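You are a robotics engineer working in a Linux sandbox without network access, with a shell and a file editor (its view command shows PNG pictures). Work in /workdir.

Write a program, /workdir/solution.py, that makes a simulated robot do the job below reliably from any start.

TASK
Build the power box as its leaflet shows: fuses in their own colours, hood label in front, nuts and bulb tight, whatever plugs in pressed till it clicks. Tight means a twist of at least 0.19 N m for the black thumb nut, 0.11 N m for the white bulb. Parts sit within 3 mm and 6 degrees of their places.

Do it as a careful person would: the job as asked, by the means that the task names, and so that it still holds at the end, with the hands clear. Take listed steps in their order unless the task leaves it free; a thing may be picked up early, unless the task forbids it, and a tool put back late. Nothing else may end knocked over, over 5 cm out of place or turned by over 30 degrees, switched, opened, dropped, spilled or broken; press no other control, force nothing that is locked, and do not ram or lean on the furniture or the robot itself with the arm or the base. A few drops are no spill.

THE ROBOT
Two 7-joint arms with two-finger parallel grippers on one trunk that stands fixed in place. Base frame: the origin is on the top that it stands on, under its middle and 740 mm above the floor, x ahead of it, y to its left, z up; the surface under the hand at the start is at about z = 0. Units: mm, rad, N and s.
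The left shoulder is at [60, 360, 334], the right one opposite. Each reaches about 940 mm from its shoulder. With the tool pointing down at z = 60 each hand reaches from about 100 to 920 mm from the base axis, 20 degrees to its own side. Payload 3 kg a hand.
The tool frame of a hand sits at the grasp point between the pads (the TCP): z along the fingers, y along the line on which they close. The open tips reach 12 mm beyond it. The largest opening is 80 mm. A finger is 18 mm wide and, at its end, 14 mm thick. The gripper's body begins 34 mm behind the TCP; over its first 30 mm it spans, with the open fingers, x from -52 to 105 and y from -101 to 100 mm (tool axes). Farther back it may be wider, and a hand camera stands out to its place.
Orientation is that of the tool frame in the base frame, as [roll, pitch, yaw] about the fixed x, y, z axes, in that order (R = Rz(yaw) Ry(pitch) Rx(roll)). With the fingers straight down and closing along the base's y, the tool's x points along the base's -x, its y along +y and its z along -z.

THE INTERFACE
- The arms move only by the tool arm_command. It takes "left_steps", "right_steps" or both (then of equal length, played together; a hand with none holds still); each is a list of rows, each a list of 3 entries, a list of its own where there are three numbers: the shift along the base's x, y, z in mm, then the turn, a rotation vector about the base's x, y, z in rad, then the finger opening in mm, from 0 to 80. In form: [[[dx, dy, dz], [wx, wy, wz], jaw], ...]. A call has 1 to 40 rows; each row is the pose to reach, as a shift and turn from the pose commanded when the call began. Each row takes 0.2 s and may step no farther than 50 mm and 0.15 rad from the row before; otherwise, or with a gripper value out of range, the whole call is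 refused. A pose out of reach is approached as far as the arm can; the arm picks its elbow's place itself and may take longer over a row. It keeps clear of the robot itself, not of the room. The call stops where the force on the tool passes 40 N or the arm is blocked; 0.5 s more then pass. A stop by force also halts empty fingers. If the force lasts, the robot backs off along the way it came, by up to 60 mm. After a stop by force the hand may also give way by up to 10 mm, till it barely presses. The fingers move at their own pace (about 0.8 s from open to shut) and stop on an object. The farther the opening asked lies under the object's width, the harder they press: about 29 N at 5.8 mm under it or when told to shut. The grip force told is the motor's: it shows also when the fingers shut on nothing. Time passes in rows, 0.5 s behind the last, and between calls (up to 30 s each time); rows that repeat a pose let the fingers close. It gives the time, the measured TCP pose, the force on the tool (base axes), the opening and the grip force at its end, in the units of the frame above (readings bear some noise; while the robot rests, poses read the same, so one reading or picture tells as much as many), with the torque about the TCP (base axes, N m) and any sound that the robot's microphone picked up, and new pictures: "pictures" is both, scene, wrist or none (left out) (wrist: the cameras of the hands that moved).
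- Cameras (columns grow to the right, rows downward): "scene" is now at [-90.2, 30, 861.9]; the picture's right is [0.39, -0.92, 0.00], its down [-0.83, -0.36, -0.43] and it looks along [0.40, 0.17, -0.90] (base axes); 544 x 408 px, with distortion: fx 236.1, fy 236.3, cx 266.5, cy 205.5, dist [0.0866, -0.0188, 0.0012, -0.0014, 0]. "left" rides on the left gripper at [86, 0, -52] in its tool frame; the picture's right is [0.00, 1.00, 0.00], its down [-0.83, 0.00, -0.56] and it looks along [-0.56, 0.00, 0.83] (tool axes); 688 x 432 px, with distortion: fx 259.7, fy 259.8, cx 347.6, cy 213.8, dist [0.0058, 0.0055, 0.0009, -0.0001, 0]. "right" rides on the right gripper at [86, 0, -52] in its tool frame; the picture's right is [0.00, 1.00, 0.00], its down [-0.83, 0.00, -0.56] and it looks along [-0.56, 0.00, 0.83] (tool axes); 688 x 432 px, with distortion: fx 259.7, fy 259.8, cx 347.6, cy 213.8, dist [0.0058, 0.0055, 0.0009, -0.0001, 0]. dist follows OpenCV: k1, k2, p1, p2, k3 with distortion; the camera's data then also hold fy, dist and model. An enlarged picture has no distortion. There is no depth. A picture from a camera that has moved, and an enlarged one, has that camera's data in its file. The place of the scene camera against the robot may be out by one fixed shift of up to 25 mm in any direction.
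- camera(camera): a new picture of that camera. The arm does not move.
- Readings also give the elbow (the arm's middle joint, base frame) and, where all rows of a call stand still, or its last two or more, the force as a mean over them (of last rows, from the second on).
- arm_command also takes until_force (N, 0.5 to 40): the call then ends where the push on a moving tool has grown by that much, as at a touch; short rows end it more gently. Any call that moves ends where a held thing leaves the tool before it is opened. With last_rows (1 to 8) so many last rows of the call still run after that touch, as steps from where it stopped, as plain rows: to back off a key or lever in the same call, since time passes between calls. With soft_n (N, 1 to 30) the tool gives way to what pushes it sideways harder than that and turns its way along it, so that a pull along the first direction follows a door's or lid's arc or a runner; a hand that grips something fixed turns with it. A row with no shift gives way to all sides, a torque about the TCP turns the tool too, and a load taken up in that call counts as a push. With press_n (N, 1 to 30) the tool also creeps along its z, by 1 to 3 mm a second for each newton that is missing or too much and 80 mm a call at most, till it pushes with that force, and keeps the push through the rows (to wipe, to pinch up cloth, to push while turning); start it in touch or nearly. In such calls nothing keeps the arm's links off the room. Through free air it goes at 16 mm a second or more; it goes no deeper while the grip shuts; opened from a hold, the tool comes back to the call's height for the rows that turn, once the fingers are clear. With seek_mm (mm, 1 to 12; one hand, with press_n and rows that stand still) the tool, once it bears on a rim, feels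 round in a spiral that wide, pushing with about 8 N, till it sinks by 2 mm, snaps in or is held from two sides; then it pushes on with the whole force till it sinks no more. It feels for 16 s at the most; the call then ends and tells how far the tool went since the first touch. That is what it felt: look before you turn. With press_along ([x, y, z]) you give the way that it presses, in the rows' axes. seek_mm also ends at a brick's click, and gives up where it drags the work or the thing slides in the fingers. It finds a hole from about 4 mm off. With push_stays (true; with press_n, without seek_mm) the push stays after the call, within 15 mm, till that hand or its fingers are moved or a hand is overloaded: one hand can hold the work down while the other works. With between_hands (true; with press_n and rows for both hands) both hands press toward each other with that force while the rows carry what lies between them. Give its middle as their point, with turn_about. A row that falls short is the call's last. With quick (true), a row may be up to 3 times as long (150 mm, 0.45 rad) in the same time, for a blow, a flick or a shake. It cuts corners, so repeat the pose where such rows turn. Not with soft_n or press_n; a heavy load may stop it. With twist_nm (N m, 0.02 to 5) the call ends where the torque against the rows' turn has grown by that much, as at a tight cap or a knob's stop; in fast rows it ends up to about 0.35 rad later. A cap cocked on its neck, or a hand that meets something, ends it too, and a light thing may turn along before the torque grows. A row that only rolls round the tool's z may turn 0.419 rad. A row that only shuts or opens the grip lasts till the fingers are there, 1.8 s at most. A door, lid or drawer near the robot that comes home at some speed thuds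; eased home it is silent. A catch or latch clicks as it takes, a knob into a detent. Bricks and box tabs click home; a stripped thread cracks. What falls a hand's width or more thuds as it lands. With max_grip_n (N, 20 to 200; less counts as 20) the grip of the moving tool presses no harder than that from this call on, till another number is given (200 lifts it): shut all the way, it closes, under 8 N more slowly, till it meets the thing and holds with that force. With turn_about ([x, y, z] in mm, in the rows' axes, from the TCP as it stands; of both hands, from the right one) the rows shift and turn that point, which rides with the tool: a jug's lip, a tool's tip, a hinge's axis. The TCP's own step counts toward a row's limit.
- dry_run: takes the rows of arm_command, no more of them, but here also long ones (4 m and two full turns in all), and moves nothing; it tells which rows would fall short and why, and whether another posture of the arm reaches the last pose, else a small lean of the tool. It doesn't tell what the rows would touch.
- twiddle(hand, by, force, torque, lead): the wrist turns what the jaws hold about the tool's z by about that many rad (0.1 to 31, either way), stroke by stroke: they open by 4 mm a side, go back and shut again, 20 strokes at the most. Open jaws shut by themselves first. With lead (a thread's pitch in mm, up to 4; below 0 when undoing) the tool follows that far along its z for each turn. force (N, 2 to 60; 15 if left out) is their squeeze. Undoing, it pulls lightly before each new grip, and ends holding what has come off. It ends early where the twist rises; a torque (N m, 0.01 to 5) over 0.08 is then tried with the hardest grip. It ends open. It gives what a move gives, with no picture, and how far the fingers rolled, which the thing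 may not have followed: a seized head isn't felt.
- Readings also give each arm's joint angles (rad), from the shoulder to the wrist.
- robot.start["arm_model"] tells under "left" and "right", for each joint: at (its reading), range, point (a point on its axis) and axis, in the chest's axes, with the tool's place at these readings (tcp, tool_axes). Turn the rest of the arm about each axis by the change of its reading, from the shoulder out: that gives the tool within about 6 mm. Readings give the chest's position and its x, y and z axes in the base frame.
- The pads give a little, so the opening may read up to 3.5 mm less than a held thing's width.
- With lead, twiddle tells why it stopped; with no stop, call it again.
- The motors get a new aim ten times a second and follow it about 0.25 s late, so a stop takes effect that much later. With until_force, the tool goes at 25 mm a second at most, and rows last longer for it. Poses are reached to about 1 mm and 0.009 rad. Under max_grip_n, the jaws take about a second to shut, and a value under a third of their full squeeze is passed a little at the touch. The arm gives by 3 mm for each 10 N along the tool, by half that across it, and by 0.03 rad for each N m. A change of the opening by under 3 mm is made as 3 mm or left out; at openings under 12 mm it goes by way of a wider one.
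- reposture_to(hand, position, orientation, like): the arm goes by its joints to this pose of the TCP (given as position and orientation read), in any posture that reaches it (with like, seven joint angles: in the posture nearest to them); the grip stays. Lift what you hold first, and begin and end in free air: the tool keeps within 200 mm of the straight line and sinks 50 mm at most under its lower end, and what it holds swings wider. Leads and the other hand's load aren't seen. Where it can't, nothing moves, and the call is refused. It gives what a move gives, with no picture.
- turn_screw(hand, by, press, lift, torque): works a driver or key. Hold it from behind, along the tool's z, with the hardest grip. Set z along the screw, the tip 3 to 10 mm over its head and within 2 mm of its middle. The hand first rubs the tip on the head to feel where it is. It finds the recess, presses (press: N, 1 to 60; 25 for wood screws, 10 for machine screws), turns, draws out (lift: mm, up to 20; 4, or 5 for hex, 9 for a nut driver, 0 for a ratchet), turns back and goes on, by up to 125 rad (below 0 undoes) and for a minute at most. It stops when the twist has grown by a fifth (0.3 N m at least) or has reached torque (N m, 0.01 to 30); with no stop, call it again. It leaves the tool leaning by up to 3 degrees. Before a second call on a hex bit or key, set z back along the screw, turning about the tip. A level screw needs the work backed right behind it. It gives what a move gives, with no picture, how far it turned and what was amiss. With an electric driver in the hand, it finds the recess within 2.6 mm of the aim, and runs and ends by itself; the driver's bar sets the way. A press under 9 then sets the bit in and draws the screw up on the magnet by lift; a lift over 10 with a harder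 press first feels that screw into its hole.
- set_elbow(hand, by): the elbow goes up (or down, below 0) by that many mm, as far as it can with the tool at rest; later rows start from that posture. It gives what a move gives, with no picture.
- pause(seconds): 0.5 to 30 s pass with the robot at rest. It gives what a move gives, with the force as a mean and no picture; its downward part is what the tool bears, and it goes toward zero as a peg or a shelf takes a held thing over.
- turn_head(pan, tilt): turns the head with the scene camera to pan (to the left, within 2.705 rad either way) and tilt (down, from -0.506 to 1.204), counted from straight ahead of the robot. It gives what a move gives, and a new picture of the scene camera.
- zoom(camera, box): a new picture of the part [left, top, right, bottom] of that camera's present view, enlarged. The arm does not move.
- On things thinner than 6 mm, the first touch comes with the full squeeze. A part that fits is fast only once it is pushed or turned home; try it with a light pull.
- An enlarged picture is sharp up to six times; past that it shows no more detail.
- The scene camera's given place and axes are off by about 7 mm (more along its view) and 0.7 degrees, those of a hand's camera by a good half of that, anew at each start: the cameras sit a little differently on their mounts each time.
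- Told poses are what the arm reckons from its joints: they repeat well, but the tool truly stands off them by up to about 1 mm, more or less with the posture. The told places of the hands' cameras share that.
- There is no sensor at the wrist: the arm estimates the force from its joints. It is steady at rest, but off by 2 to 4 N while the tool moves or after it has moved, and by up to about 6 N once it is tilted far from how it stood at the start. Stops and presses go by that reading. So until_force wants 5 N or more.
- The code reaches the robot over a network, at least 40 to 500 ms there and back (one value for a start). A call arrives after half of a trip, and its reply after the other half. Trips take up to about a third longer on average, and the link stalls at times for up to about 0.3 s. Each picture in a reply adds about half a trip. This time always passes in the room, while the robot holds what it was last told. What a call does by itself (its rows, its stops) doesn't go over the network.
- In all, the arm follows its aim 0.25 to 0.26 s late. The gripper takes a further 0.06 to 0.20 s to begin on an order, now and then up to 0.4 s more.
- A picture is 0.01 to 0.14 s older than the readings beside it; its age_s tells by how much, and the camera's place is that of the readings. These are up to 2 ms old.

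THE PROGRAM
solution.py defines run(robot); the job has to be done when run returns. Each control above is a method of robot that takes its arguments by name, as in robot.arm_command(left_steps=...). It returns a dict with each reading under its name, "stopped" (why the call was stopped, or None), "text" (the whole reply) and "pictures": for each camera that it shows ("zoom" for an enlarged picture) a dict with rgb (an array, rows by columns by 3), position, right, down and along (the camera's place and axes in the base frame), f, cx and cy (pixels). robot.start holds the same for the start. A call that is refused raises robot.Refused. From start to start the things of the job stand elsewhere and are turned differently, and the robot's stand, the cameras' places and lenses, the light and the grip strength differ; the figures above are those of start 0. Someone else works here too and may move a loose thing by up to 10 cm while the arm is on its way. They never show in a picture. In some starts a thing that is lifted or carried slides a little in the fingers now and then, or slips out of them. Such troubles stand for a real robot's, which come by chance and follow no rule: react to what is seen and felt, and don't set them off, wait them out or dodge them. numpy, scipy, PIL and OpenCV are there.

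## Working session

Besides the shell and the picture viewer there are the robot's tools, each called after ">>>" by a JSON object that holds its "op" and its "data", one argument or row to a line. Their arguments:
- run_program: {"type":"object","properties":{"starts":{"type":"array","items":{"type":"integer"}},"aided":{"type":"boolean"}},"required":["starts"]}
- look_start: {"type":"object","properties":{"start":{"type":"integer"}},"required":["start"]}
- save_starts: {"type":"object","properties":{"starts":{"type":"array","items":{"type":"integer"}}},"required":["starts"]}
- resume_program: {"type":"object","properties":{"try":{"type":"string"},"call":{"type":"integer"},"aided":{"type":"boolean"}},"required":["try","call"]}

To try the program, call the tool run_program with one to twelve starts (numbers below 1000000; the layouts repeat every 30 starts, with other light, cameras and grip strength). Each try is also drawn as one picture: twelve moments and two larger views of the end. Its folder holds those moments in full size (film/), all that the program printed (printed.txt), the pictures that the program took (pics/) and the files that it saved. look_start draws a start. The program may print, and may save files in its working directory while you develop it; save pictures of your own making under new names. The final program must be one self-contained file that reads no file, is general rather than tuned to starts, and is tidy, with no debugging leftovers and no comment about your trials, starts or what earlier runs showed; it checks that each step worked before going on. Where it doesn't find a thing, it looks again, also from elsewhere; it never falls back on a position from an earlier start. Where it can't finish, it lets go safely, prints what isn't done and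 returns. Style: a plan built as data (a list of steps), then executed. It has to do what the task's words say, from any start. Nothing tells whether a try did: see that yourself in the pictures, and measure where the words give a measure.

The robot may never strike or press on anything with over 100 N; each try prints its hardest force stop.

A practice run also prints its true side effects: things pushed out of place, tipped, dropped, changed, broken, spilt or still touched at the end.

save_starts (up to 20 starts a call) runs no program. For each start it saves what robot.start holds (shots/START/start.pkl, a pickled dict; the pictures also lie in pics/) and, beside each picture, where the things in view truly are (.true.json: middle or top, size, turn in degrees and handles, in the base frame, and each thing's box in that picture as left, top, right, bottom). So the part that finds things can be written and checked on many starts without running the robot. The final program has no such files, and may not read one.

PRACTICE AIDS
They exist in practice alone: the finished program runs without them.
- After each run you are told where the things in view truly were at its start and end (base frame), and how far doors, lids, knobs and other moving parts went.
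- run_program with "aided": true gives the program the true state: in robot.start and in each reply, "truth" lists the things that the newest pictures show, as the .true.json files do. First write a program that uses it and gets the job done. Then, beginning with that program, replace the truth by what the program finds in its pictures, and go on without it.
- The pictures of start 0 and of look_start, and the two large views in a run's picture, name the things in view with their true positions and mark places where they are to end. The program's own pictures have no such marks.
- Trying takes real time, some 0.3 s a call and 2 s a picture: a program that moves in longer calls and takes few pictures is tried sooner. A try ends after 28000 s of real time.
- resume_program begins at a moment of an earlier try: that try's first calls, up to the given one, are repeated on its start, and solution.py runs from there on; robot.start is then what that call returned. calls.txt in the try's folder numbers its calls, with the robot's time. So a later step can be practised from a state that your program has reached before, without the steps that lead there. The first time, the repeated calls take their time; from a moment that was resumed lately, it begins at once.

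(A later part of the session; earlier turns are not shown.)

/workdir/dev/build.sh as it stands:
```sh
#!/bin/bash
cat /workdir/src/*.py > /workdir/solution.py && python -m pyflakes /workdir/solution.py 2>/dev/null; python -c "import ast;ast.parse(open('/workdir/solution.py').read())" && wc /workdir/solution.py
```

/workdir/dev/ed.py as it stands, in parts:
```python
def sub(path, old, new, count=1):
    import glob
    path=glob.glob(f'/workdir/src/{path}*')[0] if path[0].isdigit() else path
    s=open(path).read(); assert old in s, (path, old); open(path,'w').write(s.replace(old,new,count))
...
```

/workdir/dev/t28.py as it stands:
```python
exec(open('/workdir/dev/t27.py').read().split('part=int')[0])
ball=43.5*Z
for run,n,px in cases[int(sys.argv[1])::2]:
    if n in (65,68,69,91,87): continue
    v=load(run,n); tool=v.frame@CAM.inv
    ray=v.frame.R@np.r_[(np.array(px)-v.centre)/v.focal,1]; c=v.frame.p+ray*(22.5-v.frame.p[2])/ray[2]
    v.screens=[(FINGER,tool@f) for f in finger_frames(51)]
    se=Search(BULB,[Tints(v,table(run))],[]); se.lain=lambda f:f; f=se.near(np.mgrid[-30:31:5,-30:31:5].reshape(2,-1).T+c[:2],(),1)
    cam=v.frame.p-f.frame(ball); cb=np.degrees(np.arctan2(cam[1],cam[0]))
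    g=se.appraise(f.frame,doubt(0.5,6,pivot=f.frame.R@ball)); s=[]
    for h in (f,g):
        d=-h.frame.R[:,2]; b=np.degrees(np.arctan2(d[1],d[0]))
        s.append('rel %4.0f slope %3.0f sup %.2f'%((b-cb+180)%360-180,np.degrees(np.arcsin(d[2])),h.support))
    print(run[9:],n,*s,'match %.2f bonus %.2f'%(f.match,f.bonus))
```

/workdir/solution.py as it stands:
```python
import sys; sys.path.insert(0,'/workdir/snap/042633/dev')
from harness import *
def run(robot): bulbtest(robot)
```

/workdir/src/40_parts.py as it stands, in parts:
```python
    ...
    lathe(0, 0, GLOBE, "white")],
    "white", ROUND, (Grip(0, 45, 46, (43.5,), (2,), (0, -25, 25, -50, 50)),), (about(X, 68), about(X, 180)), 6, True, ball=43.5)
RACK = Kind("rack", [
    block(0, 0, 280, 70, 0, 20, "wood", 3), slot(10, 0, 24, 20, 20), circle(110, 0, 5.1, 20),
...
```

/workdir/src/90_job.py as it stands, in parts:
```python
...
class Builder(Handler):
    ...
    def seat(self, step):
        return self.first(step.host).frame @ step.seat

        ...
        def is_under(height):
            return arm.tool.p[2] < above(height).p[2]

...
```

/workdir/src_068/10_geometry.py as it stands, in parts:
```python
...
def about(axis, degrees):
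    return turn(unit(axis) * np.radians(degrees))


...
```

```bash
cd /workdir && cat src/90_job.py
```

```text
# ---------------------------------------------------------------------------
# Handling parts
# ---------------------------------------------------------------------------

TIPS = 11.3
DETOUR = 2.5
REST_AREAS = [(430, 0), (400, 200), (400, -200), (280, 0), (480, 400), (480, -400)]
MEETINGS = [(x, y, z) for x in (400, 490) for y in (0, 130, -130) for z in (190, 280)]
APART = 150
TUG = 10


def touching(point, yaw, pitch):
    """The tool pose in which the shut fingers, at a lean, come down on a point."""
    R = about(Z, yaw) @ about(Y, 180 + pitch)
    return Frame(point - R @ (-7 * np.sign(R[2, 0]) * bool(pitch), 0, TIPS), R)


class Handler(Lookout):
    """A lookout that takes things up, puts them down and pushes on them."""

    def reach_for(self, thing, way):
        """Brings the open fingers around a thing, steering by the camera."""
        arm, kind, hold = way.arm, thing.kind, thing.frame.inv @ way.tool
        self.go(way, HOVER)
        views = [] if thing.carrier else [self.examine(arm, thing)]
        if views and not self.room(arm, thing).fits_hand(*stacked([thing.frame @ hold]), way.jaw, 1, 0)[0]:
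            raise arm.failure(way.tool, f"there is too little room at the {kind.name}")
        for height, shift in ((HOVER, 2), (22, 1))[len(views):]:
            arm.move(Frame([*(thing.frame @ hold).p[:2], arm.tool.p[2]], (thing.frame @ hold).R))
            arm.move((thing.frame @ hold).raised(height))
            views.append(arm.look(thing.corners))
            cov = doubt((shift, shift, min(shift, thing.height_doubt)), (0.5, 0.5, 1), pivot=thing.middle - thing.frame.p)
            if kind.subtle:
                self.tell_from_twin(thing, views[-1])
            if not self.refit(thing, views, cov):
                thing.lose(thing.frame)
                raise arm.failure(way.tool, f"the {kind.name} doesn't show as it should")
        arm.close_in((thing.frame @ hold).raised(22), thing.frame @ hold)

    def take(self, thing, way):
        arm, holder = way.arm, next((other for other in self.things if other.kind is RACK and other.bears(thing)), None)
        self.reach_for(thing, way)
        hold = arm.tool
        if not arm.grasp(thing):
            thing.lose(thing.frame)
            raise arm.failure(way.tool, f"the fingers didn't get hold of the {thing.kind.name}")
        for rise in (TUG, HOVER)[not holder:]:
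            arm.move(hold.raised(rise))
            if holder and self.has_come_along(arm, holder, rise):
                arm.feel(hold)
                self.release(arm)
                arm.failures.append(hold)
                raise Jam(f"the {thing.kind.name} is stuck in the {holder.kind.name}")
        self.check_hold(arm, 0.5)

    def has_come_along(self, arm, holder, rise):
        """Looks whether the holder of the load has risen with it, in which case it may hang askew."""
        pairs, pivot = [(holder.kind.shape, arm.look(arm.load.corners, 60))], arm.load.frame.p - holder.frame.p
        stayed, rose = (fit_edges(pairs, holder.frame.raised(z), doubt(shift, (tilt, tilt, 1), pivot=pivot), self.screens(holder))
                        for z, shift, tilt in ((0, 1, 0.3), (rise, 2, 2 + rise / 6)))
        return rose.support > max(0.42, stayed.support + 0.15)

    def check_hold(self, arm, shift=0.12):
        """Sees how the load sits in the fingers, in which it may have slid."""
        thing, R, pivot = arm.load, arm.tool.R, arm.tool.p - arm.load.frame.p
        spreads = (shift, 2 * shift), ((0.8, 0.4, 0.8), (1, 2, 1)), ((3, 0.6, 4), (2, 9, 2))
        return self.refit(thing, [arm.look(thing.corners)], *(doubt(*spread, R, pivot) for spread in spreads))

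    def release(self, arm, carrier=None):
        """Opens the fingers and lifts them clear."""
        arm.load.put(arm.load.frame, carrier)
        arm.let_loose()
        arm.move(arm.tool.raised(HOVER - 10))

    def way_to_leave(self, arm, frame, rise=HOVER):
        """The easiest way to bring the load to a pose as it is held now."""
        return easiest(Stop(arm.holds, frame, {arm: self.room(arm)}, rise).all_ways())

    def approaches(self, arm, tools, jaw):
        """For each tool pose that an arm can come at along its axis, by its index: the ways to it and to a little short of it."""
        near, far = (self.ways(arm, [tool @ behind(mm) for tool in tools], 0, jaw) for mm in (0, APART))
        return {i: (near[i], far[i]) for i in near if i in far and np.abs(near[i].q - far[i].q).max() < 0.9}

    def meeting(self, giver, holds, jaws):
        """Where two hands can have these holds in the air: the giver's way there, and the taker's to a little short of it."""
        a, b = (hold.R[:, 2] for hold in holds)
        across, ahead = unit(a - b), unit(np.cross(a - b, holds[0].R[:, 0] / 100 - a - b))
        R = about(Z, 180 * (giver.side == "left")) @ [ahead, across, np.cross(ahead, across)]
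        frames = [Frame(place, about(Y, -lean) @ about(X, roll) @ R) @ Frame(-holds[0].p)
                  for place in MEETINGS for lean in range(-30, 91, 30) for roll in (0, 20, -20)]
        give, take = (self.approaches(arm, [frame @ hold for frame in frames], jaw)
                      for arm, hold, jaw in zip((giver, self.other(giver)), holds, jaws))
        good = sorted(give.keys() & take.keys(), key=lambda i: sum(way.cost for way in give[i] + take[i]) + frames[i].p[2] / 100)
        return good and (give[good[0]][0], take[good[0]][1])

    def hand_over(self, give, start):
        """Passes the load to the other hand, given the ways to their meeting."""
        giver, taker, thing = give.arm, start.arm, give.arm.load
        hold = (give.tool @ thing.local).inv @ start.tool @ behind(-APART)
        self.go(give)
        if not self.check_hold(giver) or not hands_clear((giver.tool, thing.frame @ hold), (giver.opening + JAW_ROOM - 1, start.jaw - 1)):
            raise taker.failure(start.tool, f"the {thing.kind.name} had shifted in the fingers")
        self.travel(start)
        try:
            taker.move(thing.frame @ hold @ behind(30))
            view = taker.look(thing.corners)
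            view.screens += [*giver.fingers(), (PALM, giver.tool)]
            self.refit(thing, [view], doubt(1.2, 0.7))
            taker.close_in(thing.frame @ hold @ behind(30), thing.frame @ hold)
            if not taker.grasp(thing):
                raise taker.failure(taker.tool, f"the other hand didn't get hold of the {thing.kind.name}")
            giver.let_loose()
        finally:
            empty = taker if giver.load else giver
            empty.move(empty.tool @ behind(APART))
        self.check_hold(taker, 0.5)

    def pass_on(self, arm, goal):
        """Gives a load that can't go to the goal's stops to the other hand, or else puts it aside; returns the cost of the way in."""
        holds, end = arm.holds, goal(1)
        for _, i, j, leave in itertools.islice(exchanges(holds, np.zeros(1), end, self.other(arm)), 6):
            ways = self.meeting(arm, (holds.frame(i), end.holds.frame(j)), (holds.jaw[i], end.holds.jaw[j]))
            if ways:
                self.hand_over(*ways)
                return leave.cost
        self.put_aside(arm, goal)
        return 0

    def rests(self, thing):
        """Poses in which a thing could be put down on free parts of the table, each with a price."""
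        kind, relief, spots = thing.kind, self.relief(thing), self.spots(70 + thing.kind.radius / 2, 25)
        upright = [np.eye(3)]
        lying = [R for k, R in enumerate(kind.lying) if k == 0 or abs(R[2] @ thing.frame.R[2]) > 0.95 > -R[2, 2]]
        for stances, level, price in ((upright[kind.shaky:] + lying, 0, 0), (upright, 3, 20), ([thing.frame.R], 7, 30)):
            turns = [about(Z, yaw) @ R for R in stances for yaw in range(0, 360, 30) if R[2, 2] != 1 or yaw < 360 / kind.symmetry]
            for middle, R in itertools.product(REST_AREAS, turns):
                skins = kind.resting(0, 0, R)(kind.skin[::3]) + np.c_[spots, np.zeros(len(spots))][:, None]
                free = np.array([~relief.heights(skins, margin).any(1) for margin in (16, 40, 62, 110)])
                merit = np.where(free[0], free.sum(0) - np.linalg.norm(spots - middle, axis=1) / 70, -np.inf)
                if np.isfinite(merit.max()):
                    yield kind.resting(*spots[merit.argmax()], R, level), price

    def set_down(self, way):
        """Puts the load on the table, where the way ends."""
        arm, thing = way.arm, way.arm.load
        rest = way.tool @ thing.local
        self.go(way, HOVER)
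        sure = self.check_hold(arm)
        goal = rest @ thing.local.inv if sure and thing.kind.alike(way.tool @ thing.local, rest, 5, 5) else way.tool
        arm.feel(goal.raised(-3 - thing.kind.lowest(rest)), 3)
        if arm.tool.p[2] > goal.p[2] + 6:
            self.fixtures.append(Kind("obstacle", [block(*thing.middle[:2], 70, 70, 0, arm.tool.p[2] - goal.p[2], None)], None))
            arm.move(goal.raised(HOVER))
            raise Setback(f"something is in the way of the {thing.kind.name}")
        self.release(arm)
        thing.put(thing.kind.resting(*thing.middle[:2], rest.R))
        if not self.refit(thing, [arm.look(thing.corners, 20)], doubt((3, 3, 0.15), (0.15, 0.15, 3))):
            thing.lose(thing.frame)

    def put_aside(self, arm, goal=None):
        """Puts the load on the table, if possible so that it can be carried on to the goal's stops from there."""
        thing, rooms, best = arm.load, self.rooms(arm.load), (np.inf, None)
        for count, (rest, price) in enumerate(self.rests(thing)):
            way = price < best[0] and self.way_to_leave(arm, rest)
            if way and way.cost + price < best[0]:
                onward = best_transfer(stops(thing.kind, rest, rooms), goal, best[0] - way.cost).cost if goal and not price else 0
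                best = min(best, (way.cost + price + min(onward, 15), way), key=lambda option: option[0])
            if best[0] < 4 + count / 3:
                break
        if best[1] is None:
            raise Setback(f"there is no place to put the {thing.kind.name} down")
        self.set_down(best[1])

    def shift(self, thing, transfer, goal=None):
        """Carries a thing to another place on the table."""
        arm, rest = transfer.take.arm, transfer.leave.tool @ transfer.take.tool.inv @ thing.frame
        self.take(thing, transfer.take)
        way = self.way_to_leave(arm, rest)
        self.set_down(way) if way else self.put_aside(arm, goal)

    def detour(self, thing, start, goal, bound):
        """The first half of the cheapest way to the goal by a place on the table, at the cost of the whole.

        A place well toward the table's middle, where both hands can get at the thing, will do without a known way on."""
        rooms, best = self.rooms(thing), Transfer()
        for count, rest in enumerate(rest for rest, price in self.rests(thing) if not price):
            between, limit = stops(thing.kind, rest, rooms), min(bound, best.cost) - DETOUR
            first = best_transfer(start, between, limit)
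            if first.take:
                gain = np.linalg.norm(thing.middle[:2] - REST_AREAS[0]) - np.linalg.norm(rest.p[:2] - REST_AREAS[0])
                cost = first.cost + min(best_transfer(between, goal, limit - first.cost).cost, 40 if gain > 120 else np.inf) + DETOUR
                best = cheapest(best, Transfer(cost, first.take, first.leave))
            if min(bound, best.cost) < 8 + count / 2:
                break
        return best

    def way_to_touch(self, thing):
        """The easiest way to come down on the middle of a thing's top, or on the side of it that is toward the hand."""
        skin = thing.frame(thing.kind.skin) - thing.top
        crown, tools, prices = skin[skin[:, 2] > skin[:, 2].max() - 3] * (1, 1, 0), [], []
        for yaw, pitch, share in itertools.product(range(0, 360, 15), (0, 20, -20, 40, -40, 55, -55), (0, 0.8)):
            tool = touching(thing.top, yaw, pitch)
            tools.append(tool.shifted(share * crown[(crown @ tool.R[:, 2]).argmin()]))
            prices.append(abs(pitch) / 10 + 4 * share)
        return easiest([way for arm in self.arms for way in self.ways(arm, tools, prices, 0, thing, HOVER).values()])

    def touch(self, thing):
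        """Brings the shut fingers down on top of a thing; returns their arm."""
        way = self.way_to_touch(thing)
        if way is None:
            self.clear_around(thing)
            thing.lose(thing.frame)
            raise Setback(f"the {thing.kind.name} is out of reach")
        arm, planned = way.arm, thing.top
        self.go(way, HOVER)
        if not thing.carrier:
            self.examine(arm, thing)
        self.refit(thing, [arm.look(thing.corners)], doubt(1.5, 1))
        goal = way.tool.shifted(thing.top - planned)
        arm.move(goal.raised(12))
        arm.feel(goal.raised(-6), 3)
        return arm

    def free(self, thing):
        """Slides a thing that the fingers can't get around to where there is more room."""
        arm, rooms = self.touch(thing), self.rooms(thing)
        room, skin, shares = rooms[arm], thing.frame(thing.kind.skin), np.linspace(0.15, 1, 7)[:, None]
        shifts = [length * about(Z, bearing)[:, 0] for length in (30, 55) for bearing in range(0, 360, 30)]
        shifts = [shift for shift in shifts if room.over(skin + (shares * shift)[:, None], 1.5, -3).all()
                  and np.isfinite(room.crowding(arm.tool.p + shares * shift, np.tile(arm.tool.R, (7, 1, 1)), 0)).all()]
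        if shifts:
            shifts.sort(key=lambda shift: np.linalg.norm((thing.middle + shift)[:2] - REST_AREAS[0]))
            shift = min(shifts, key=lambda shift: crampedness(thing.kind, thing.frame.shifted(shift), rooms))
            arm.press(6, rows=2)
            arm.press(6, shift[:2], rows=14)
            thing.put(thing.frame.shifted(shift))
        else:
            arm.failures += [arm.tool] * 2
        arm.move(arm.tool.raised(HOVER))
        self.examine(arm, thing)
        if not shifts:
            self.clear_around(thing)

    def clear_around(self, thing):
        """Takes away a loose part that keeps the hands from a thing, if there is one."""
        cramped = crampedness(thing.kind, thing.frame, self.rooms(thing))
        for other in self.apart_from(thing):
            if (other.kind.grips and not other.carrier and other.is_near(thing, 60)
                    and crampedness(thing.kind, thing.frame, self.rooms(thing, other)) + 3 < cramped):
                rooms, reach = self.rooms(other), thing.kind.radius + other.kind.radius + 30
                rests = [rest for rest, price in self.rests(other) if not price and np.linalg.norm(rest.p - thing.middle) > reach]
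                start = stops(other.kind, other.frame, rooms)
                for rest in sorted(rests, key=lambda rest: np.linalg.norm(rest.p - other.frame.p))[:20]:
                    transfer = best_transfer(start, stops(other.kind, rest, rooms), 15)
                    if transfer.take:
< truncated lines 259-264 >
...----------------------------------------------------------------

@dataclass(frozen=True)
class Step:
    """One part goes into its seat in the host's frame; `mouth` mm above the seat it meets the rim.

    It may have to click home, or be screwed down a thread of some `pitch` with the pads `squeeze` mm under its width.
    One that `covers` its host hides it from the camera on the way."""
    name: str
    part: Kind
    host: Kind
    seat: Frame
    mouth: float
    clicks: bool = False
    pitch: float = 0
    squeeze: float = 0
    covers: bool = False

    @property
    def rise(self):
        """How far above its seat the part is clear of the host."""
        return max(HOVER, self.host.shape.corners[:, 2].max() + 15 - self.seat.p[2])


PLAN = [
    *(Step(f"cell {k + 1} into its well", CELL, CHASSIS, flat(x, y, 14), 18) for k, (x, y) in enumerate(WELLS)),
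    Step("red fuse into the red holder", RED_FUSE, CHASSIS, flat(78, -42, 18), 12, clicks=True),
    Step("blue fuse into the blue holder", BLUE_FUSE, CHASSIS, flat(78, 42, 18), 12, clicks=True),
    Step("relay into its socket", RELAY, CHASSIS, flat(78, 0, 18), 12, clicks=True),
    Step("charger board into its slot", BOARD, CHASSIS, flat(119.1, 0, 14), 16, clicks=True),
    Step("contact plate over the studs", PLATE, CHASSIS, flat(-40, 0, 82), 18.5),
    *(Step(f"thumb nut {k + 1} onto its stud", NUT, CHASSIS, flat(x, 0, 88), 12.5, pitch=1, squeeze=10)
      for k, x in enumerate(STUDS)),
    Step("hood on, label in front", HOOD, CHASSIS, flat(0, 0, 14), 8, clicks=True, covers=True),
    Step("plug into MAIN", PLUG, HOOD, flat(92, 0, 107), 14.5, clicks=True),
    Step("bulb into LAMP", BULB, HOOD, flat(-92, 0, 108), 16.5, pitch=3, squeeze=4.5)]

PUSHES = (16, 24, 30, 30)
TIGHT = 0.22  # N m: more than either thread needs, as the wrist's reading is noisy
MOVES_PER_STEP = 40


class Builder(Handler):
    """Carries out steps, each move chosen from how things stand; `expected` is what the next way in should cost."""

    def __init__(self, robot):
        super().__init__(robot)
        self.built, self.clicked, self.expected = [], [], 0

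    def seat(self, step):
        return self.first(step.host).frame @ step.seat

    def goal(self, step, thing):
        return stops(step.part, self.seat(step), self.rooms(thing), step.rise)

    def sits(self, step, thing, proud=0):
        """Whether a thing is in the step's seat, or at most `proud` mm straight above it; it may seem to be a little under it."""
        seat = self.seat(step)
        return step.part.alike(seat.raised(np.clip((thing.frame.p - seat.p)[2], -2, proud)), thing.frame, 2.8, 6)

    def carry_out(self, step):
        """Works at a step until it is done; tells whether it is."""
        moves = 0
        while moves < MOVES_PER_STEP:
            try:
                if self.advance(step):
                    return True
                moves += 1
            except Setback as setback:
                print(f"{step.name}: {setback}")
                moves += setback.toll
        return False

    def advance(self, step):
        """Makes the next move toward a step; tells whether that has finished it."""
        if not self.things:
            self.survey()
        host = self.first(step.host)
        spare = [thing for thing in self.things if thing.kind is step.part and thing not in self.built]
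        for thing in self.things:
            if thing.lost and (thing in (host, *spare) or not thing.searches):
                self.find_again(step, thing)
        thing = next((thing for thing in spare if thing.carrier), None)
        if thing is None:
            self.fetch(step, list(filter(host.is_under, spare)) or spare)
        elif thing.carrier is host:
            self.finish(step, thing)
        else:
            self.deliver(step, thing)
        return thing in self.built

    def find_again(self, step, thing):
        """Looks for a lost thing; a part that was lost over its seat may have dropped into it."""
        host, seat, is_part = self.first(step.host), self.seat(step), thing.kind is step.part
        arm = is_part and np.linalg.norm((thing.middle - seat.p)[:2]) < 40 and self.overlook(seat.p[:2], seat.p[2] + 230, [])
        if arm and not self.is_vacant(arm, step):
            thing.put(self.seat(step).raised(step.mouth / 4))
            with suppress(Setback):
                self.examine(arm, thing)
        if thing.lost:
            self.relocate(thing)
        if is_part and self.sits(step, thing, step.mouth - 2):
            thing.put(thing.frame, host)

    def is_vacant(self, arm, step):
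        """Looks whether those edges of the host show that a part in the step's seat would hide."""
        host, view = self.first(step.host), arm.look(self.seat(step)(step.part.shape.corners), 50)
        self.refit(host, [view], doubt((3, 3, 1), (0.3, 0.3, 1.4)))
        bare, covered = (fit_edges([(host.kind.shape, view)], host.frame, doubt(0.2, 0.05), self.screens(host) + part)
                         for part in ([], [(step.part.shape, self.seat(step))]))
        return bare.support * bare.shown - covered.support * covered.shown > 0.55 * max(bare.shown - covered.shown, 3)

    def fetch(self, step, spare):
        """Takes up the handiest spare part; one that can't go straight to its seat is put down where it can."""
        options, bound = [], np.inf
        for thing in sorted(spare, key=lambda thing: np.linalg.norm(thing.middle - self.seat(step).p)):
            ends = stops(step.part, thing.frame, self.rooms(thing)), self.goal(step, thing)
            options.append((best_transfer(*ends, bound), thing, ends))
            bound = min(bound, options[-1][0].cost)
            if bound < 3:
                break
        direct, thing, ends = min(options, key=lambda option: option[0].cost)
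        around = self.detour(thing, *ends, direct.cost) if direct.cost > 10 else Transfer()
        across = best_exchange(ends[0](1), ends[1](1)) if min(direct.cost, around.cost) > 16 else Transfer()
        plan, self.expected = cheapest(direct, around, across), 10
        nudge = plan.take and plan.take.cost > 10 and self.way_to_touch(thing)
        if plan.take is None or nudge and nudge.cost + 10 < plan.take.cost:
            self.free(thing)
        elif plan is around:
            self.shift(thing, plan, ends[1])
        elif plan is across:
            self.take(thing, plan.take)
            self.expected = self.pass_on(plan.take.arm, ends[1])
        else:
            self.expected = plan.leave.cost
            if step.covers and not self.first(step.host).is_under(thing):
                self.go(plan.leave, HOVER)
                self.check_host(plan.leave.arm, self.first(step.host))
            self.take(thing, plan.take)

    def check_host(self, arm, host):
        spreads = ((2, 2, 1), (0.3, 0.3, 0.7)), ((12, 12, 1.5), (0.3, 0.3, 5))
        if not self.refit(host, [arm.look(host.corners)], *(doubt(*spread) for spread in spreads)):
            host.lose(host.frame)
            raise arm.failure(arm.tool, f"the {host.kind.name} isn't where it was")

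    def deliver(self, step, thing):
        """Brings the part in the hand into its seat, and presses it home unless it is to be screwed."""
        arm, host = thing.carrier, self.first(step.host)
        way = self.way_to_leave(arm, self.seat(step), step.rise)
        if way is None or way.cost > self.expected + 15:
            self.expected = self.pass_on(arm, self.goal(step, thing))
            return
        seat = host.frame.inv @ way.tool @ thing.local
        self.go(way, step.rise)
        if not self.check_hold(arm):
            self.put_aside(arm, self.goal(step, thing))
            raise Setback(f"the {step.part.name} had shifted in the fingers")
        if not step.covers:
            self.check_host(arm, host)
        tool = host.frame @ seat @ thing.local.inv
        if not (tool.is_near(way.tool, 15, 6) and self.room(arm).fits_hand(*stacked([tool]), way.jaw, 1, 0)[0]):
            raise Setback("the way in isn't as planned")
        arm.clicked = False
        if not self.enter(step, arm, host, seat):
            arm.failures.append(way.tool)
            self.put_aside(arm, self.goal(step, thing))
            if step.part.subtle and not thing.lost:
                thing.put(step.part.twin_of(thing.frame))
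            raise Setback(f"the {step.part.name} didn't go in")
        if not step.pitch:
            self.push_home(step, arm, thing, host.frame @ seat @ thing.local.inv)
        self.release(arm, host)
        self.inspect(step, arm, thing)

    def enter(self, step, arm, host, seat):
        """Lowers the load past the rim of its seat, feeling for the way in if need be; tells whether it is in.

        A part that sinks all the way where a thread should stop it has slid past its seat."""
        def above(height):
            return (host.frame @ seat).raised(height) @ arm.load.local.inv

        def is_under(height):
            return arm.tool.p[2] < above(height).p[2]

        arm.move(above(step.rise))
        for seek in (0, 3, 5):
            if arm.feel(above(step.mouth + 3), 10, 8) and not is_under(step.mouth + 5):
                break
            if not step.covers:
                place = host.frame @ seat
                self.refit(host, [arm.look(place(step.part.shape.corners))],
                           doubt((1, 1, 0.5), (0.2, 0.2, 0.3), pivot=place.p - host.frame.p))
            arm.settle(above(step.mouth + 2.5))
            arm.feel(above(-2))
            if seek and not is_under(step.mouth - 2):
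                arm.press(10, seek_mm=seek)
            if is_under(step.mouth - 2):
                return not (step.pitch and is_under(1))
            arm.move(arm.tool.raised(5))
            self.check_hold(arm)
        return False

    def push_home(self, step, arm, thing, over):
        """Pushes down, harder and harder until the click if there is one, keeping the tool over a pose."""
        for force in PUSHES if step.clicks else (8,):
            if not arm.clicked and (step.clicks or arm.tool.p[2] > over.p[2] + 2.5):
                arm.press(force, np.clip(over.p - arm.tool.p, -1, 1)[:2])
        if arm.clicked:
            self.clicked.append(thing)

    def inspect(self, step, arm, thing):
        """Looks whether a part that the fingers have just left is in its seat, or at least on the way in."""
        host = self.first(step.host)
        if thing in self.clicked:
            return thing.put(step.part.nearest(self.seat(step), thing.frame), host)
        if not step.covers:
            self.refit(host, [arm.look(host.corners)], doubt((1.5, 1.5, 0.5), (0.2, 0.2, 0.6)))
        if not self.refit(thing, [arm.look(thing.corners)], doubt(0.7, 0.7), doubt(2.5, 3)):
            thing.lose(thing.frame)
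        elif not self.sits(step, thing, step.mouth - 2):
            thing.put(thing.frame)

    def finish(self, step, thing):
        """Screws a part down or pushes it home where that is still to do, and makes sure that it sits."""
        tight = step.pitch and self.screw(step, thing)
        if tight and not thing.lost:
            thing.put(self.seat(step).raised((thing.frame.p - self.seat(step).p)[2]), self.first(step.host))
        if not step.pitch and thing not in self.clicked and (step.clicks or not self.sits(step, thing)):
            arm = self.touch(thing)
            arm.clicked = False
            self.push_home(step, arm, thing, arm.tool.raised(-step.mouth))
            arm.move(arm.tool.raised(HOVER))
            self.inspect(step, arm, thing)
        if thing.lost or not self.sits(step, thing):
            if not step.pitch:
                thing.local, thing.carrier = thing.frame, None
            raise Setback(f"the {step.part.name} doesn't sit as it should")
        if step.pitch and not tight:
            raise Setback(f"the {step.part.name} didn't get tight")
        thing.put(step.part.nearest(self.seat(step), thing.frame), thing.carrier)
        self.built.append(thing)

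    def screw(self, step, thing):
        """Turns a part down its thread from straight above, stroke by stroke; tells whether it got tight."""
        seat, rooms = self.seat(step), self.rooms(thing)
        ways = Stop(step.part.holds[0], Frame((*thing.middle[:2], seat.p[2] + 3), seat.R), rooms).all_ways()
        cost, stroke, way = min((sweep(way, rooms[way.arm]) for way in ways), key=lambda option: option[0], default=(np.inf, 0, None))
        if not np.isfinite(cost):
            raise Setback(f"there is no room to turn the {step.part.name}")
        self.reach_for(thing, way)
        arm, grip, start = way.arm, way.jaw - JAW_ROOM - step.squeeze, way.arm.tool
        idle, tight, failures = [], False, len(arm.failures)
        for _ in range(int(2 * np.pi * ((thing.frame.p - seat.p)[2] / step.pitch + 4) / stroke)):
            idle.append(arm.twist)
            resisted = arm.roll(stroke, grip, twist_nm=TIGHT + 0.03) or arm.twist - np.mean(idle) > TIGHT - 0.05
            arm.roll_back(start, way.jaw)
            if resisted:
                twists = sorted((arm.roll(0.1, grip), arm.twist)[1] for _ in range(6))
                arm.roll_back(start, way.jaw)
                tight = np.mean(twists[3:]) - np.mean([*idle, arm.twist]) > TIGHT
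            if tight or len(arm.failures) > failures:
                break
        arm.move(arm.tool.raised(HOVER))
        if tight:
            thing.put(thing.frame.raised((seat.p - thing.frame.p)[2]), thing.carrier)
        self.inspect(step, arm, thing)
        return tight

    def let_go(self):
        """Leaves both hands empty and clear of everything."""
        for arm, _ in itertools.product(self.arms, range(3)):
            try:
                if arm.load:
                    self.put_aside(arm)
            except Setback as setback:
                print(f"letting go: {setback}")
        for arm in self.arms:
            if not arm.parked and not arm.load:
                arm.glide(arm.tool.raised(HOVER))


def sweep(way, room):
    """The cost and the angle of the best clockwise stroke from a way's pose, and that way."""
    chain, angles = way.arm.chain, np.radians(np.arange(15, 166, 15))
    q = way.q + np.outer(angles, np.eye(7)[6]) * (chain.forward(way.q[None])[3][0, 6] @ way.tool.R[:, 2])
    tools = [way.tool @ Frame(R=turn(angle * Z)) for angle in angles]
    costs = room.crowding(*stacked(tools), way.jaw) + [way.arm.reluctance(tool) for tool in tools]
    costs = np.maximum.accumulate(np.where(chain.margin(q) > 0.08, costs + chain.strain(q)[0], np.inf)) + 8 / angles
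    return way.effort + costs[2:].min(), angles[2:][costs[2:].argmin()], way


def run(robot):
    builder, todo = Builder(robot), list(PLAN)
    try:
        while todo and builder.carry_out(todo[0]):
            print(f"done: {todo.pop(0).name}")
    finally:
        builder.let_go()
        for step in todo:
            print(f"NOT DONE: {step.name}")
```

```bash
cd /workdir && python - <<'E'
import sys; sys.path.insert(0,'dev')
from ed import *
sub('40','(about(X, 68), about(X, 180)), 6, True, ball=43.5)','(about(X, 73.5), about(X, 180)), 6, True, ball=43.5)')
sub('40','''(2,), (0, -25, 25, -50, 50)),), (about''','''(2,), (0, -25, 25, -50, 50)),),
    (about''')
sub('90','step.pitch and is_under(1))','step.pitch and is_under(step.mouth / 4))')
sub('90','A part that sinks all the way where a thread should stop it has slid past its seat.','A part that sinks nearly all the way where a thread should stop it has slid past its seat.')
E
grep -n "def bulbtest" -A32 dev/harness.py; sed -n 285,305p src/60_room.py; dev/gox.sh "bulbtest(robot)"; python -c "import solution; print('ok')"; python dev/t28.py 0 | head -4
```

```text
217:def bulbtest(robot):
218-    b=Builder(Spy(robot)); b.survey(); G['maxsb']=8; c=b.first(CHASSIS).middle[:2]
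219-    def ch(s): return next(np.array(tframe(t).p[:2]) for t in truth(s) if 'chassis' in t['name'])
220-    known={23:(290,148),19:(301,239),25:(298,-39),21:(218,111),22:(261,180),20:(258,131),29:(309,243),26:(227,138),27:(264,253)}
221-    lay=min(known,key=lambda k:np.linalg.norm(c-known[k])); print('layout',lay)
222-    old=core.fit_edges
223-    def spy_fit(pairs,*a):
224-        f=old(pairs,*a)
225-        if pairs[0][0] is RACK.shape and sys._getframe(1).f_code.co_name=='<genexpr>' and sys._getframe(2).f_code.co_name=='has_come_along': print('rack z %.0f sup %.2f shown %.0f'%(a[0].p[2],f.support,f.shown))
226-        return f
227-    core.fit_edges=spy_fit
228-    try:
229-        if lay==23: print(b.carry_out(PLAN[7]))
230-        elif lay in (19,25): print([b.carry_out(PLAN[k]) for k in (6,7,9)])
231-        else:
232-            t=b.first(BULB)
233-            if lay in (26,27):
234-                for R in (BULB.lying[0],BULB.lying[1]):
235-                    for tries in range(3):
236-                        try:
237-                            rooms=b.rooms(t); st=stops(BULB,t.frame,rooms); best=Transfer()
238-                            for rest in [r for r,p in b.rests(t) if not p][:24:2]:
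239-                                if R is BULB.lying[1]: rest=BULB.resting(*rest(BULB.middle)[:2],R)
240-                                best=cheapest(best,best_transfer(st,stops(BULB,rest,rooms),best.cost))
241-                                if best.cost<10: break
242-                            log('@@ setup',best.cost); b.shift(t,best); break
243-                        except Setback as e:
244-                            log('@@ setup',e)
245-                            if t.lost: b.relocate(t)
246-                print('set up',t.frame); t.lose(t.frame)
247-            for _ in range(12):
248-                try: b.advance(PLAN[15])
249-                except Setback as e: print('!!',e)
        self.places, self.axes = frame(holds.places), frame.R @ holds.axes
        self.load = frame(kind.skin[::5]) if kind.radius > 60 else None
        usable = (np.abs(self.axes[:, 2, 1]) < (0.17 if kind.symmetry == ROUND else 0.6)) & (self.axes[:, 2, 2] < -0.2)
        self.costs, self.solved = {}, {arm: {} for arm in rooms}
        for arm, room in rooms.items():
            self.costs[arm] = cost = np.full(len(usable), np.inf)
            near = usable & (np.linalg.norm(self.places - arm.chain.shoulder, axis=1) < 960)
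            for jaw in np.unique(holds.jaw[near]):
                some = near & (holds.jaw == jaw)
                cost[some] = room.crowding(self.places[some], self.axes[some], jaw)
            eyes = self.places[near] + self.axes[near] @ arm.camera.p + 25 * Z
            cost[near] += ~room.over(np.linspace(frame(kind.middle), eyes, 12, axis=1)[:, 2:], 1.5, 0)
            if kind.ball and frame.R[2, 2] < 0.99:
                cost[near] += STEM_HIDDEN * (unit(eyes - frame(kind.heart)) @ frame.R[:, 2] > 0.45)
            cost += 1 + self.axes[:, 2, 2] + kind.radius / 50 * np.maximum(0, -self.axes[:, 2, 0] - 0.3)

    def family_costs(self, arm):
        return self.costs[arm].reshape(len(self.holds.price), -1).min(1)

    def ways(self, arm, families):
        """For each of these families the ways in which the arm can take one of its holds."""
ok
321 964 rel    8 slope -17 sup 0.69 rel    8 slope -17 sup 0.69 match 0.11 bonus -0.06
321 1058 rel -156 slope  89 sup 0.65 rel -156 slope  89 sup 0.65 match 0.43 bonus -0.15
321 1081 rel -107 slope  90 sup 0.64 rel -120 slope  90 sup 0.65 match 0.56 bonus 0.00
322 852 rel   15 slope -15 sup 0.78 rel   15 slope -16 sup 0.79 match 0.64 bonus -0.16
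```

>>> {"op": "run_program", "data": {
  "starts": [21,141,22,80,29,321]
}}

```text
start 21: the program ran to its end; ended at 92 s after 69 calls; force stops 0; side effects: none; picture: runs/071_start21/film.png
truly, at the start (base frame, mm): power box chassis middle [218.0, 111.0, 51.0], turned 176.0 degrees; large blue cell middle [237.0, -209.0, 34.0], turned -71.0 degrees; large blue cell middle [558.0, -294.0, 34.0], turned -50.0 degrees; large blue cell middle [539.0, -357.0, 34.0], turned -30.0 degrees; large blue cell middle [308.0, -87.0, 34.0], turned -39.0 degrees; large blue cell middle [240.0, -50.0, 34.0], turned -10.0 degrees; large blue cell middle [310.0, -248.0, 34.0], turned 2.0 degrees; contact plate middle [460.0, 205.0, 9.0], turned -73.0 degrees; red fuse middle [333.0, -200.0, 5.0], turned -12.0 degrees; blue fuse middle [434.0, -197.0, 25.0], turned -92.0 degrees; yellow relay middle [188.0, -98.0, 20.0], turned -83.0 degrees; charger board middle [430.0, -305.0, 34.0], turned -92.0 degrees; black thumb nut middle [481.0, -10.0, 8.0], turned -99.0 degrees; black thumb nut middle [428.0, 60.0, 8.0], turned -102.0 degrees; orange hood middle [364.0, 477.0, 68.0], turned -60.0 degrees; red isolator plug middle [407.0, -457.0, 21.0], turned 58.0 degrees
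truly, at the end (base frame, mm): power box chassis middle [218.0, 111.0, 51.0], turned 176.0 degrees; large blue cell middle [237.0, -209.0, 34.0], turned -71.0 degrees; large blue cell middle [558.0, -294.0, 34.0], turned -50.0 degrees; large blue cell middle [539.0, -357.0, 34.0], turned -30.0 degrees; large blue cell middle [308.0, -87.0, 34.0], turned -39.0 degrees; large blue cell middle [240.0, -50.0, 34.0], turned -10.0 degrees; large blue cell middle [310.0, -248.0, 34.0], turned 2.0 degrees; contact plate middle [460.0, 205.0, 9.0], turned -73.0 degrees; red fuse middle [333.0, -200.0, 5.0], turned -12.0 degrees; blue fuse middle [434.0, -197.0, 25.0], turned -92.0 degrees; yellow relay middle [188.0, -98.0, 20.0], turned -83.0 degrees; charger board middle [430.0, -305.0, 34.0], turned -92.0 degrees; black thumb nut middle [481.0, -10.0, 8.0], turned -99.0 degrees; black thumb nut middle [428.0, 60.0, 8.0], turned -102.0 degrees; orange hood middle [364.0, 477.0, 68.0], turned -60.0 degrees; red isolator plug middle [407.0, -457.0, 21.0], turned 58.0 degrees
layout 21
in [0.2 0.1 8.9] [90.   0.1  0. ]
calls 69 cpu 47

start 141: the program ran to its end; ended at 95 s after 71 calls; force stops 0; side effects: none; picture: runs/071_start141/film.png
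truly, at the start (base frame, mm): power box chassis middle [218.0, 111.0, 51.0], turned 176.0 degrees; large blue cell middle [237.0, -209.0, 34.0], turned -71.0 degrees; large blue cell middle [558.0, -294.0, 34.0], turned -50.0 degrees; large blue cell middle [539.0, -357.0, 34.0], turned -30.0 degrees; large blue cell middle [308.0, -87.0, 34.0], turned -39.0 degrees; large blue cell middle [240.0, -50.0, 34.0], turned -10.0 degrees; large blue cell middle [310.0, -248.0, 34.0], turned 2.0 degrees; contact plate middle [460.0, 205.0, 9.0], turned -73.0 degrees; red fuse middle [333.0, -200.0, 5.0], turned -12.0 degrees; blue fuse middle [434.0, -197.0, 25.0], turned -92.0 degrees; yellow relay middle [188.0, -98.0, 20.0], turned -83.0 degrees; charger board middle [430.0, -305.0, 34.0], turned -92.0 degrees; black thumb nut middle [481.0, -10.0, 8.0], turned -99.0 degrees; black thumb nut middle [428.0, 60.0, 8.0], turned -102.0 degrees; orange hood middle [364.0, 477.0, 68.0], turned -60.0 degrees; red isolator plug middle [407.0, -457.0, 21.0], turned 58.0 degrees
truly, at the end (base frame, mm): power box chassis middle [218.0, 111.0, 51.0], turned 176.0 degrees; large blue cell middle [237.0, -209.0, 34.0], turned -71.0 degrees; large blue cell middle [558.0, -294.0, 34.0], turned -50.0 degrees; large blue cell middle [539.0, -357.0, 34.0], turned -30.0 degrees; large blue cell middle [308.0, -87.0, 34.0], turned -39.0 degrees; large blue cell middle [240.0, -50.0, 34.0], turned -10.0 degrees; large blue cell middle [310.0, -248.0, 34.0], turned 2.0 degrees; contact plate middle [460.0, 205.0, 9.0], turned -73.0 degrees; red fuse middle [333.0, -200.0, 5.0], turned -12.0 degrees; blue fuse middle [434.0, -197.0, 25.0], turned -92.0 degrees; yellow relay middle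 [188.0, -98.0, 20.0], turned -83.0 degrees; charger board middle [430.0, -305.0, 34.0], turned -92.0 degrees; black thumb nut middle [481.0, -10.0, 8.0], turned -99.0 degrees; black thumb nut middle [428.0, 60.0, 8.0], turned -102.0 degrees; orange hood middle [365.0, 477.0, 68.0], turned -60.0 degrees; red isolator plug middle [407.0, -457.0, 21.0], turned 58.0 degrees
layout 21
in [0.5 0.2 8.8] [90.  -0.2 -0.2]
calls 71 cpu 42

start 22: the program ran to its end; ended at 102 s after 69 calls; force stops 0; side effects: none; picture: runs/071_start22/film.png
truly, at the start (base frame, mm): power box chassis middle [261.0, 180.0, 51.0], turned -100.0 degrees; large blue cell middle [622.0, -210.0, 34.0], turned -10.0 degrees; large blue cell middle [173.0, -104.0, 34.0], turned -24.0 degrees; large blue cell middle [179.0, -44.0, 34.0], turned 152.0 degrees; large blue cell middle [266.0, -86.0, 34.0], turned -30.0 degrees; large blue cell middle [327.0, -18.0, 34.0], turned 168.0 degrees; large blue cell middle [358.0, -127.0, 34.0], turned -146.0 degrees; contact plate middle [442.0, 233.0, 9.0], turned -113.0 degrees; red fuse middle [445.0, -70.0, 25.0], turned -90.0 degrees; blue fuse middle [445.0, -130.0, 25.0], turned -90.0 degrees; yellow relay middle [268.0, -228.0, 20.0], turned 75.0 degrees; charger board middle [445.0, -239.0, 34.0], turned -90.0 degrees; black thumb nut middle [410.0, 95.0, 8.0], turned 173.0 degrees; black thumb nut middle [495.0, 68.0, 8.0], turned -56.0 degrees; orange hood middle [286.0, 520.0, 68.0], turned 137.0 degrees; red isolator plug middle [553.0, -227.0, 21.0], turned -172.0 degrees
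truly, at the end (base frame, mm): power box chassis middle [261.0, 180.0, 51.0], turned -100.0 degrees; large blue cell middle [622.0, -210.0, 34.0], turned -10.0 degrees; large blue cell middle [173.0, -104.0, 34.0], turned -24.0 degrees; large blue cell middle [179.0, -44.0, 34.0], turned 152.0 degrees; large blue cell middle [266.0, -86.0, 34.0], turned -30.0 degrees; large blue cell middle [327.0, -18.0, 34.0], turned 168.0 degrees; large blue cell middle [358.0, -127.0, 34.0], turned -146.0 degrees; contact plate middle [442.0, 233.0, 9.0], turned -113.0 degrees; red fuse middle [445.0, -70.0, 25.0], turned -90.0 degrees; blue fuse middle [445.0, -130.0, 25.0], turned -90.0 degrees; yellow relay middle [268.0, -228.0, 20.0], turned 75.0 degrees; charger board middle [445.0, -239.0, 34.0], turned -90.0 degrees; black thumb nut middle [410.0, 95.0, 8.0], turned 173.0 degrees; black thumb nut middle [495.0, 68.0, 8.0], turned -56.0 degrees; orange hood middle [286.0, 521.0, 68.0], turned 137.0 degrees; red isolator plug middle [553.0, -227.0, 21.0], turned -172.0 degrees
layout 22
in [ 0.2 -0.   9.4] [-60.   -0.4   0.3]
calls 69 cpu 38

start 80: the program ran to its end; ended at 90 s after 70 calls; force stops 0; side effects: none; picture: runs/071_start80/film.png
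truly, at the start (base frame, mm): power box chassis middle [258.0, 131.0, 51.0], turned -77.0 degrees; large blue cell middle [161.0, -142.0, 34.0], turned 136.0 degrees; large blue cell middle [344.0, -189.0, 34.0], turned -87.0 degrees; large blue cell middle [97.0, 46.0, 34.0], turned 79.0 degrees; large blue cell middle [328.0, -64.0, 34.0], turned -88.0 degrees; large blue cell middle [544.0, -187.0, 34.0], turned 22.0 degrees; large blue cell middle [272.0, -175.0, 34.0], turned -74.0 degrees; contact plate middle [427.0, 239.0, 9.0], turned -94.0 degrees; red fuse middle [445.0, -20.0, 25.0], turned -90.0 degrees; blue fuse middle [445.0, -80.0, 25.0], turned -90.0 degrees; yellow relay middle [516.0, 28.0, 20.0], turned 106.0 degrees; charger board middle [445.0, -189.0, 34.0], turned -90.0 degrees; black thumb nut middle [399.0, 74.0, 8.0], turned -107.0 degrees; black thumb nut middle [443.0, 70.0, 8.0], turned 0.0 degrees; orange hood middle [314.0, 535.0, 68.0], turned 52.0 degrees; red isolator plug middle [462.0, -306.0, 21.0], turned -105.0 degrees
truly, at the end (base frame, mm): power box chassis middle [258.0, 131.0, 51.0], turned -77.0 degrees; large blue cell middle [161.0, -142.0, 34.0], turned 136.0 degrees; large blue cell middle [344.0, -189.0, 34.0], turned -87.0 degrees; large blue cell middle [97.0, 46.0, 34.0], turned 79.0 degrees; large blue cell middle [328.0, -64.0, 34.0], turned -88.0 degrees; large blue cell middle [544.0, -187.0, 34.0], turned 22.0 degrees; large blue cell middle [272.0, -175.0, 34.0], turned -74.0 degrees; contact plate middle [427.0, 239.0, 9.0], turned -94.0 degrees; red fuse middle [445.0, -20.0, 25.0], turned -90.0 degrees; blue fuse middle [445.0, -80.0, 25.0], turned -90.0 degrees; yellow relay middle [516.0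, 28.0, 20.0], turned 106.0 degrees; charger board middle [445.0, -189.0, 34.0], turned -90.0 degrees; black thumb nut middle [399.0, 74.0, 8.0], turned -107.0 degrees; black thumb nut middle [443.0, 70.0, 8.0], turned 0.0 degrees; orange hood middle [314.0, 535.0, 68.0], turned 53.0 degrees; red isolator plug middle [462.0, -306.0, 21.0], turned -105.0 degrees
layout 20
in [ 0.5 -0.1 10. ] [-14.9  -0.1  -0.2]
calls 70 cpu 50

start 29: the program ran to its end; ended at 90 s after 68 calls; force stops 0; side effects: none; picture: runs/071_start29/film.png
truly, at the start (base frame, mm): power box chassis middle [309.0, 243.0, 51.0], turned -90.0 degrees; large blue cell middle [173.0, 78.0, 34.0], turned -117.0 degrees; large blue cell middle [590.0, -56.0, 34.0], turned 10.0 degrees; large blue cell middle [88.0, -8.0, 34.0], turned 79.0 degrees; large blue cell middle [559.0, 16.0, 34.0], turned -40.0 degrees; large blue cell middle [594.0, -140.0, 34.0], turned 55.0 degrees; large blue cell middle [502.0, -229.0, 34.0], turned 113.0 degrees; contact plate middle [451.0, 390.0, 9.0], turned -92.0 degrees; red fuse middle [443.0, 84.0, 25.0], turned -89.0 degrees; blue fuse middle [444.0, 24.0, 25.0], turned -89.0 degrees; yellow relay middle [483.0, 270.0, 20.0], turned -122.0 degrees; charger board middle [445.0, -85.0, 34.0], turned -89.0 degrees; black thumb nut middle [417.0, 240.0, 8.0], turned -83.0 degrees; black thumb nut middle [496.0, 215.0, 8.0], turned -81.0 degrees; orange hood middle [471.0, 648.0, 68.0], turned -153.0 degrees; red isolator plug middle [446.0, -136.0, 27.0], turned -89.0 degrees
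truly, at the end (base frame, mm): power box chassis middle [309.0, 243.0, 51.0], turned -90.0 degrees; large blue cell middle [173.0, 78.0, 34.0], turned -117.0 degrees; large blue cell middle [590.0, -56.0, 34.0], turned 10.0 degrees; large blue cell middle [88.0, -8.0, 34.0], turned 79.0 degrees; large blue cell middle [559.0, 16.0, 34.0], turned -40.0 degrees; large blue cell middle [594.0, -140.0, 34.0], turned 55.0 degrees; large blue cell middle [502.0, -229.0, 34.0], turned 113.0 degrees; contact plate middle [451.0, 390.0, 9.0], turned -92.0 degrees; red fuse middle [443.0, 84.0, 25.0], turned -89.0 degrees; blue fuse middle [444.0, 24.0, 25.0], turned -89.0 degrees; yellow relay middle [483.0, 270.0, 20.0], turned -122.0 degrees; charger board middle [445.0, -85.0, 34.0], turned -89.0 degrees; black thumb nut middle [417.0, 240.0, 8.0], turned -83.0 degrees; black thumb nut middle [496.0, 215.0, 8.0], turned -81.0 degrees; orange hood middle [471.0, 647.0, 68.0], turned -153.0 degrees; red isolator plug middle [446.0, -136.0, 27.0], turned -89.0 degrees
layout 29
in [ 0.2 -0.4  9. ] [-15.   -0.1  -0.3]
calls 68 cpu 52

start 321: the program ran to its end; ended at 123 s after 72 calls; force stops 0; side effects: none; picture: runs/071_start321/film.png
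truly, at the start (base frame, mm): power box chassis middle [218.0, 111.0, 51.0], turned 176.0 degrees; large blue cell middle [237.0, -209.0, 34.0], turned -71.0 degrees; large blue cell middle [558.0, -294.0, 34.0], turned -50.0 degrees; large blue cell middle [539.0, -357.0, 34.0], turned -30.0 degrees; large blue cell middle [308.0, -87.0, 34.0], turned -39.0 degrees; large blue cell middle [240.0, -50.0, 34.0], turned -10.0 degrees; large blue cell middle [310.0, -248.0, 34.0], turned 2.0 degrees; contact plate middle [460.0, 205.0, 9.0], turned -73.0 degrees; red fuse middle [333.0, -200.0, 5.0], turned -12.0 degrees; blue fuse middle [434.0, -197.0, 25.0], turned -92.0 degrees; yellow relay middle [188.0, -98.0, 20.0], turned -83.0 degrees; charger board middle [430.0, -305.0, 34.0], turned -92.0 degrees; black thumb nut middle [481.0, -10.0, 8.0], turned -99.0 degrees; black thumb nut middle [428.0, 60.0, 8.0], turned -102.0 degrees; orange hood middle [364.0, 477.0, 68.0], turned -60.0 degrees; red isolator plug middle [407.0, -457.0, 21.0], turned 58.0 degrees
truly, at the end (base frame, mm): power box chassis middle [218.0, 111.0, 51.0], turned 176.0 degrees; large blue cell middle [237.0, -209.0, 34.0], turned -71.0 degrees; large blue cell middle [558.0, -294.0, 34.0], turned -50.0 degrees; large blue cell middle [539.0, -357.0, 34.0], turned -30.0 degrees; large blue cell middle [308.0, -87.0, 34.0], turned -39.0 degrees; large blue cell middle [240.0, -50.0, 34.0], turned -10.0 degrees; large blue cell middle [310.0, -248.0, 34.0], turned 2.0 degrees; contact plate middle [460.0, 205.0, 9.0], turned -73.0 degrees; red fuse middle [333.0, -200.0, 5.0], turned -12.0 degrees; blue fuse middle [434.0, -197.0, 25.0], turned -92.0 degrees; yellow relay middle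 [188.0, -98.0, 20.0], turned -83.0 degrees; charger board middle [430.0, -305.0, 34.0], turned -92.0 degrees; black thumb nut middle [481.0, -10.0, 8.0], turned -99.0 degrees; black thumb nut middle [428.0, 60.0, 8.0], turned -102.0 degrees; orange hood middle [364.0, 477.0, 68.0], turned -60.0 degrees; red isolator plug middle [407.0, -457.0, 21.0], turned 58.0 degrees
layout 21
in [-0.   0.2  8.9] [89.7 -0.2 -0.7]
calls 72 cpu 52
```

```bash
cd /workdir && awk 'length>140' src/*.py; dev/build.sh && python -c "import solution; print('ok')" && cp solution.py dev/solution_072.py && cp -r src src_072 && wc -l solution.py && grep -nE "open\(|import |harness|truth" solution.py; python -m pyflakes solution.py 2>&1 | head
```

```text
  2621  15791 133709 /workdir/solution.py
ok
2621 solution.py
3:import itertools
4:from contextlib import suppress
5:from dataclasses import dataclass, field
6:from functools import cache, cached_property
8:import cv2
9:import numpy as np
10:from scipy import ndimage
11:from scipy.spatial.transform import Rotation
1263:    def first_open(side, level):
1268:    steps = sorted({(first_open(0, level), first_open(1, level)) for level in range(0, 480, 30)})
python3.13: No module named pyflakes
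```

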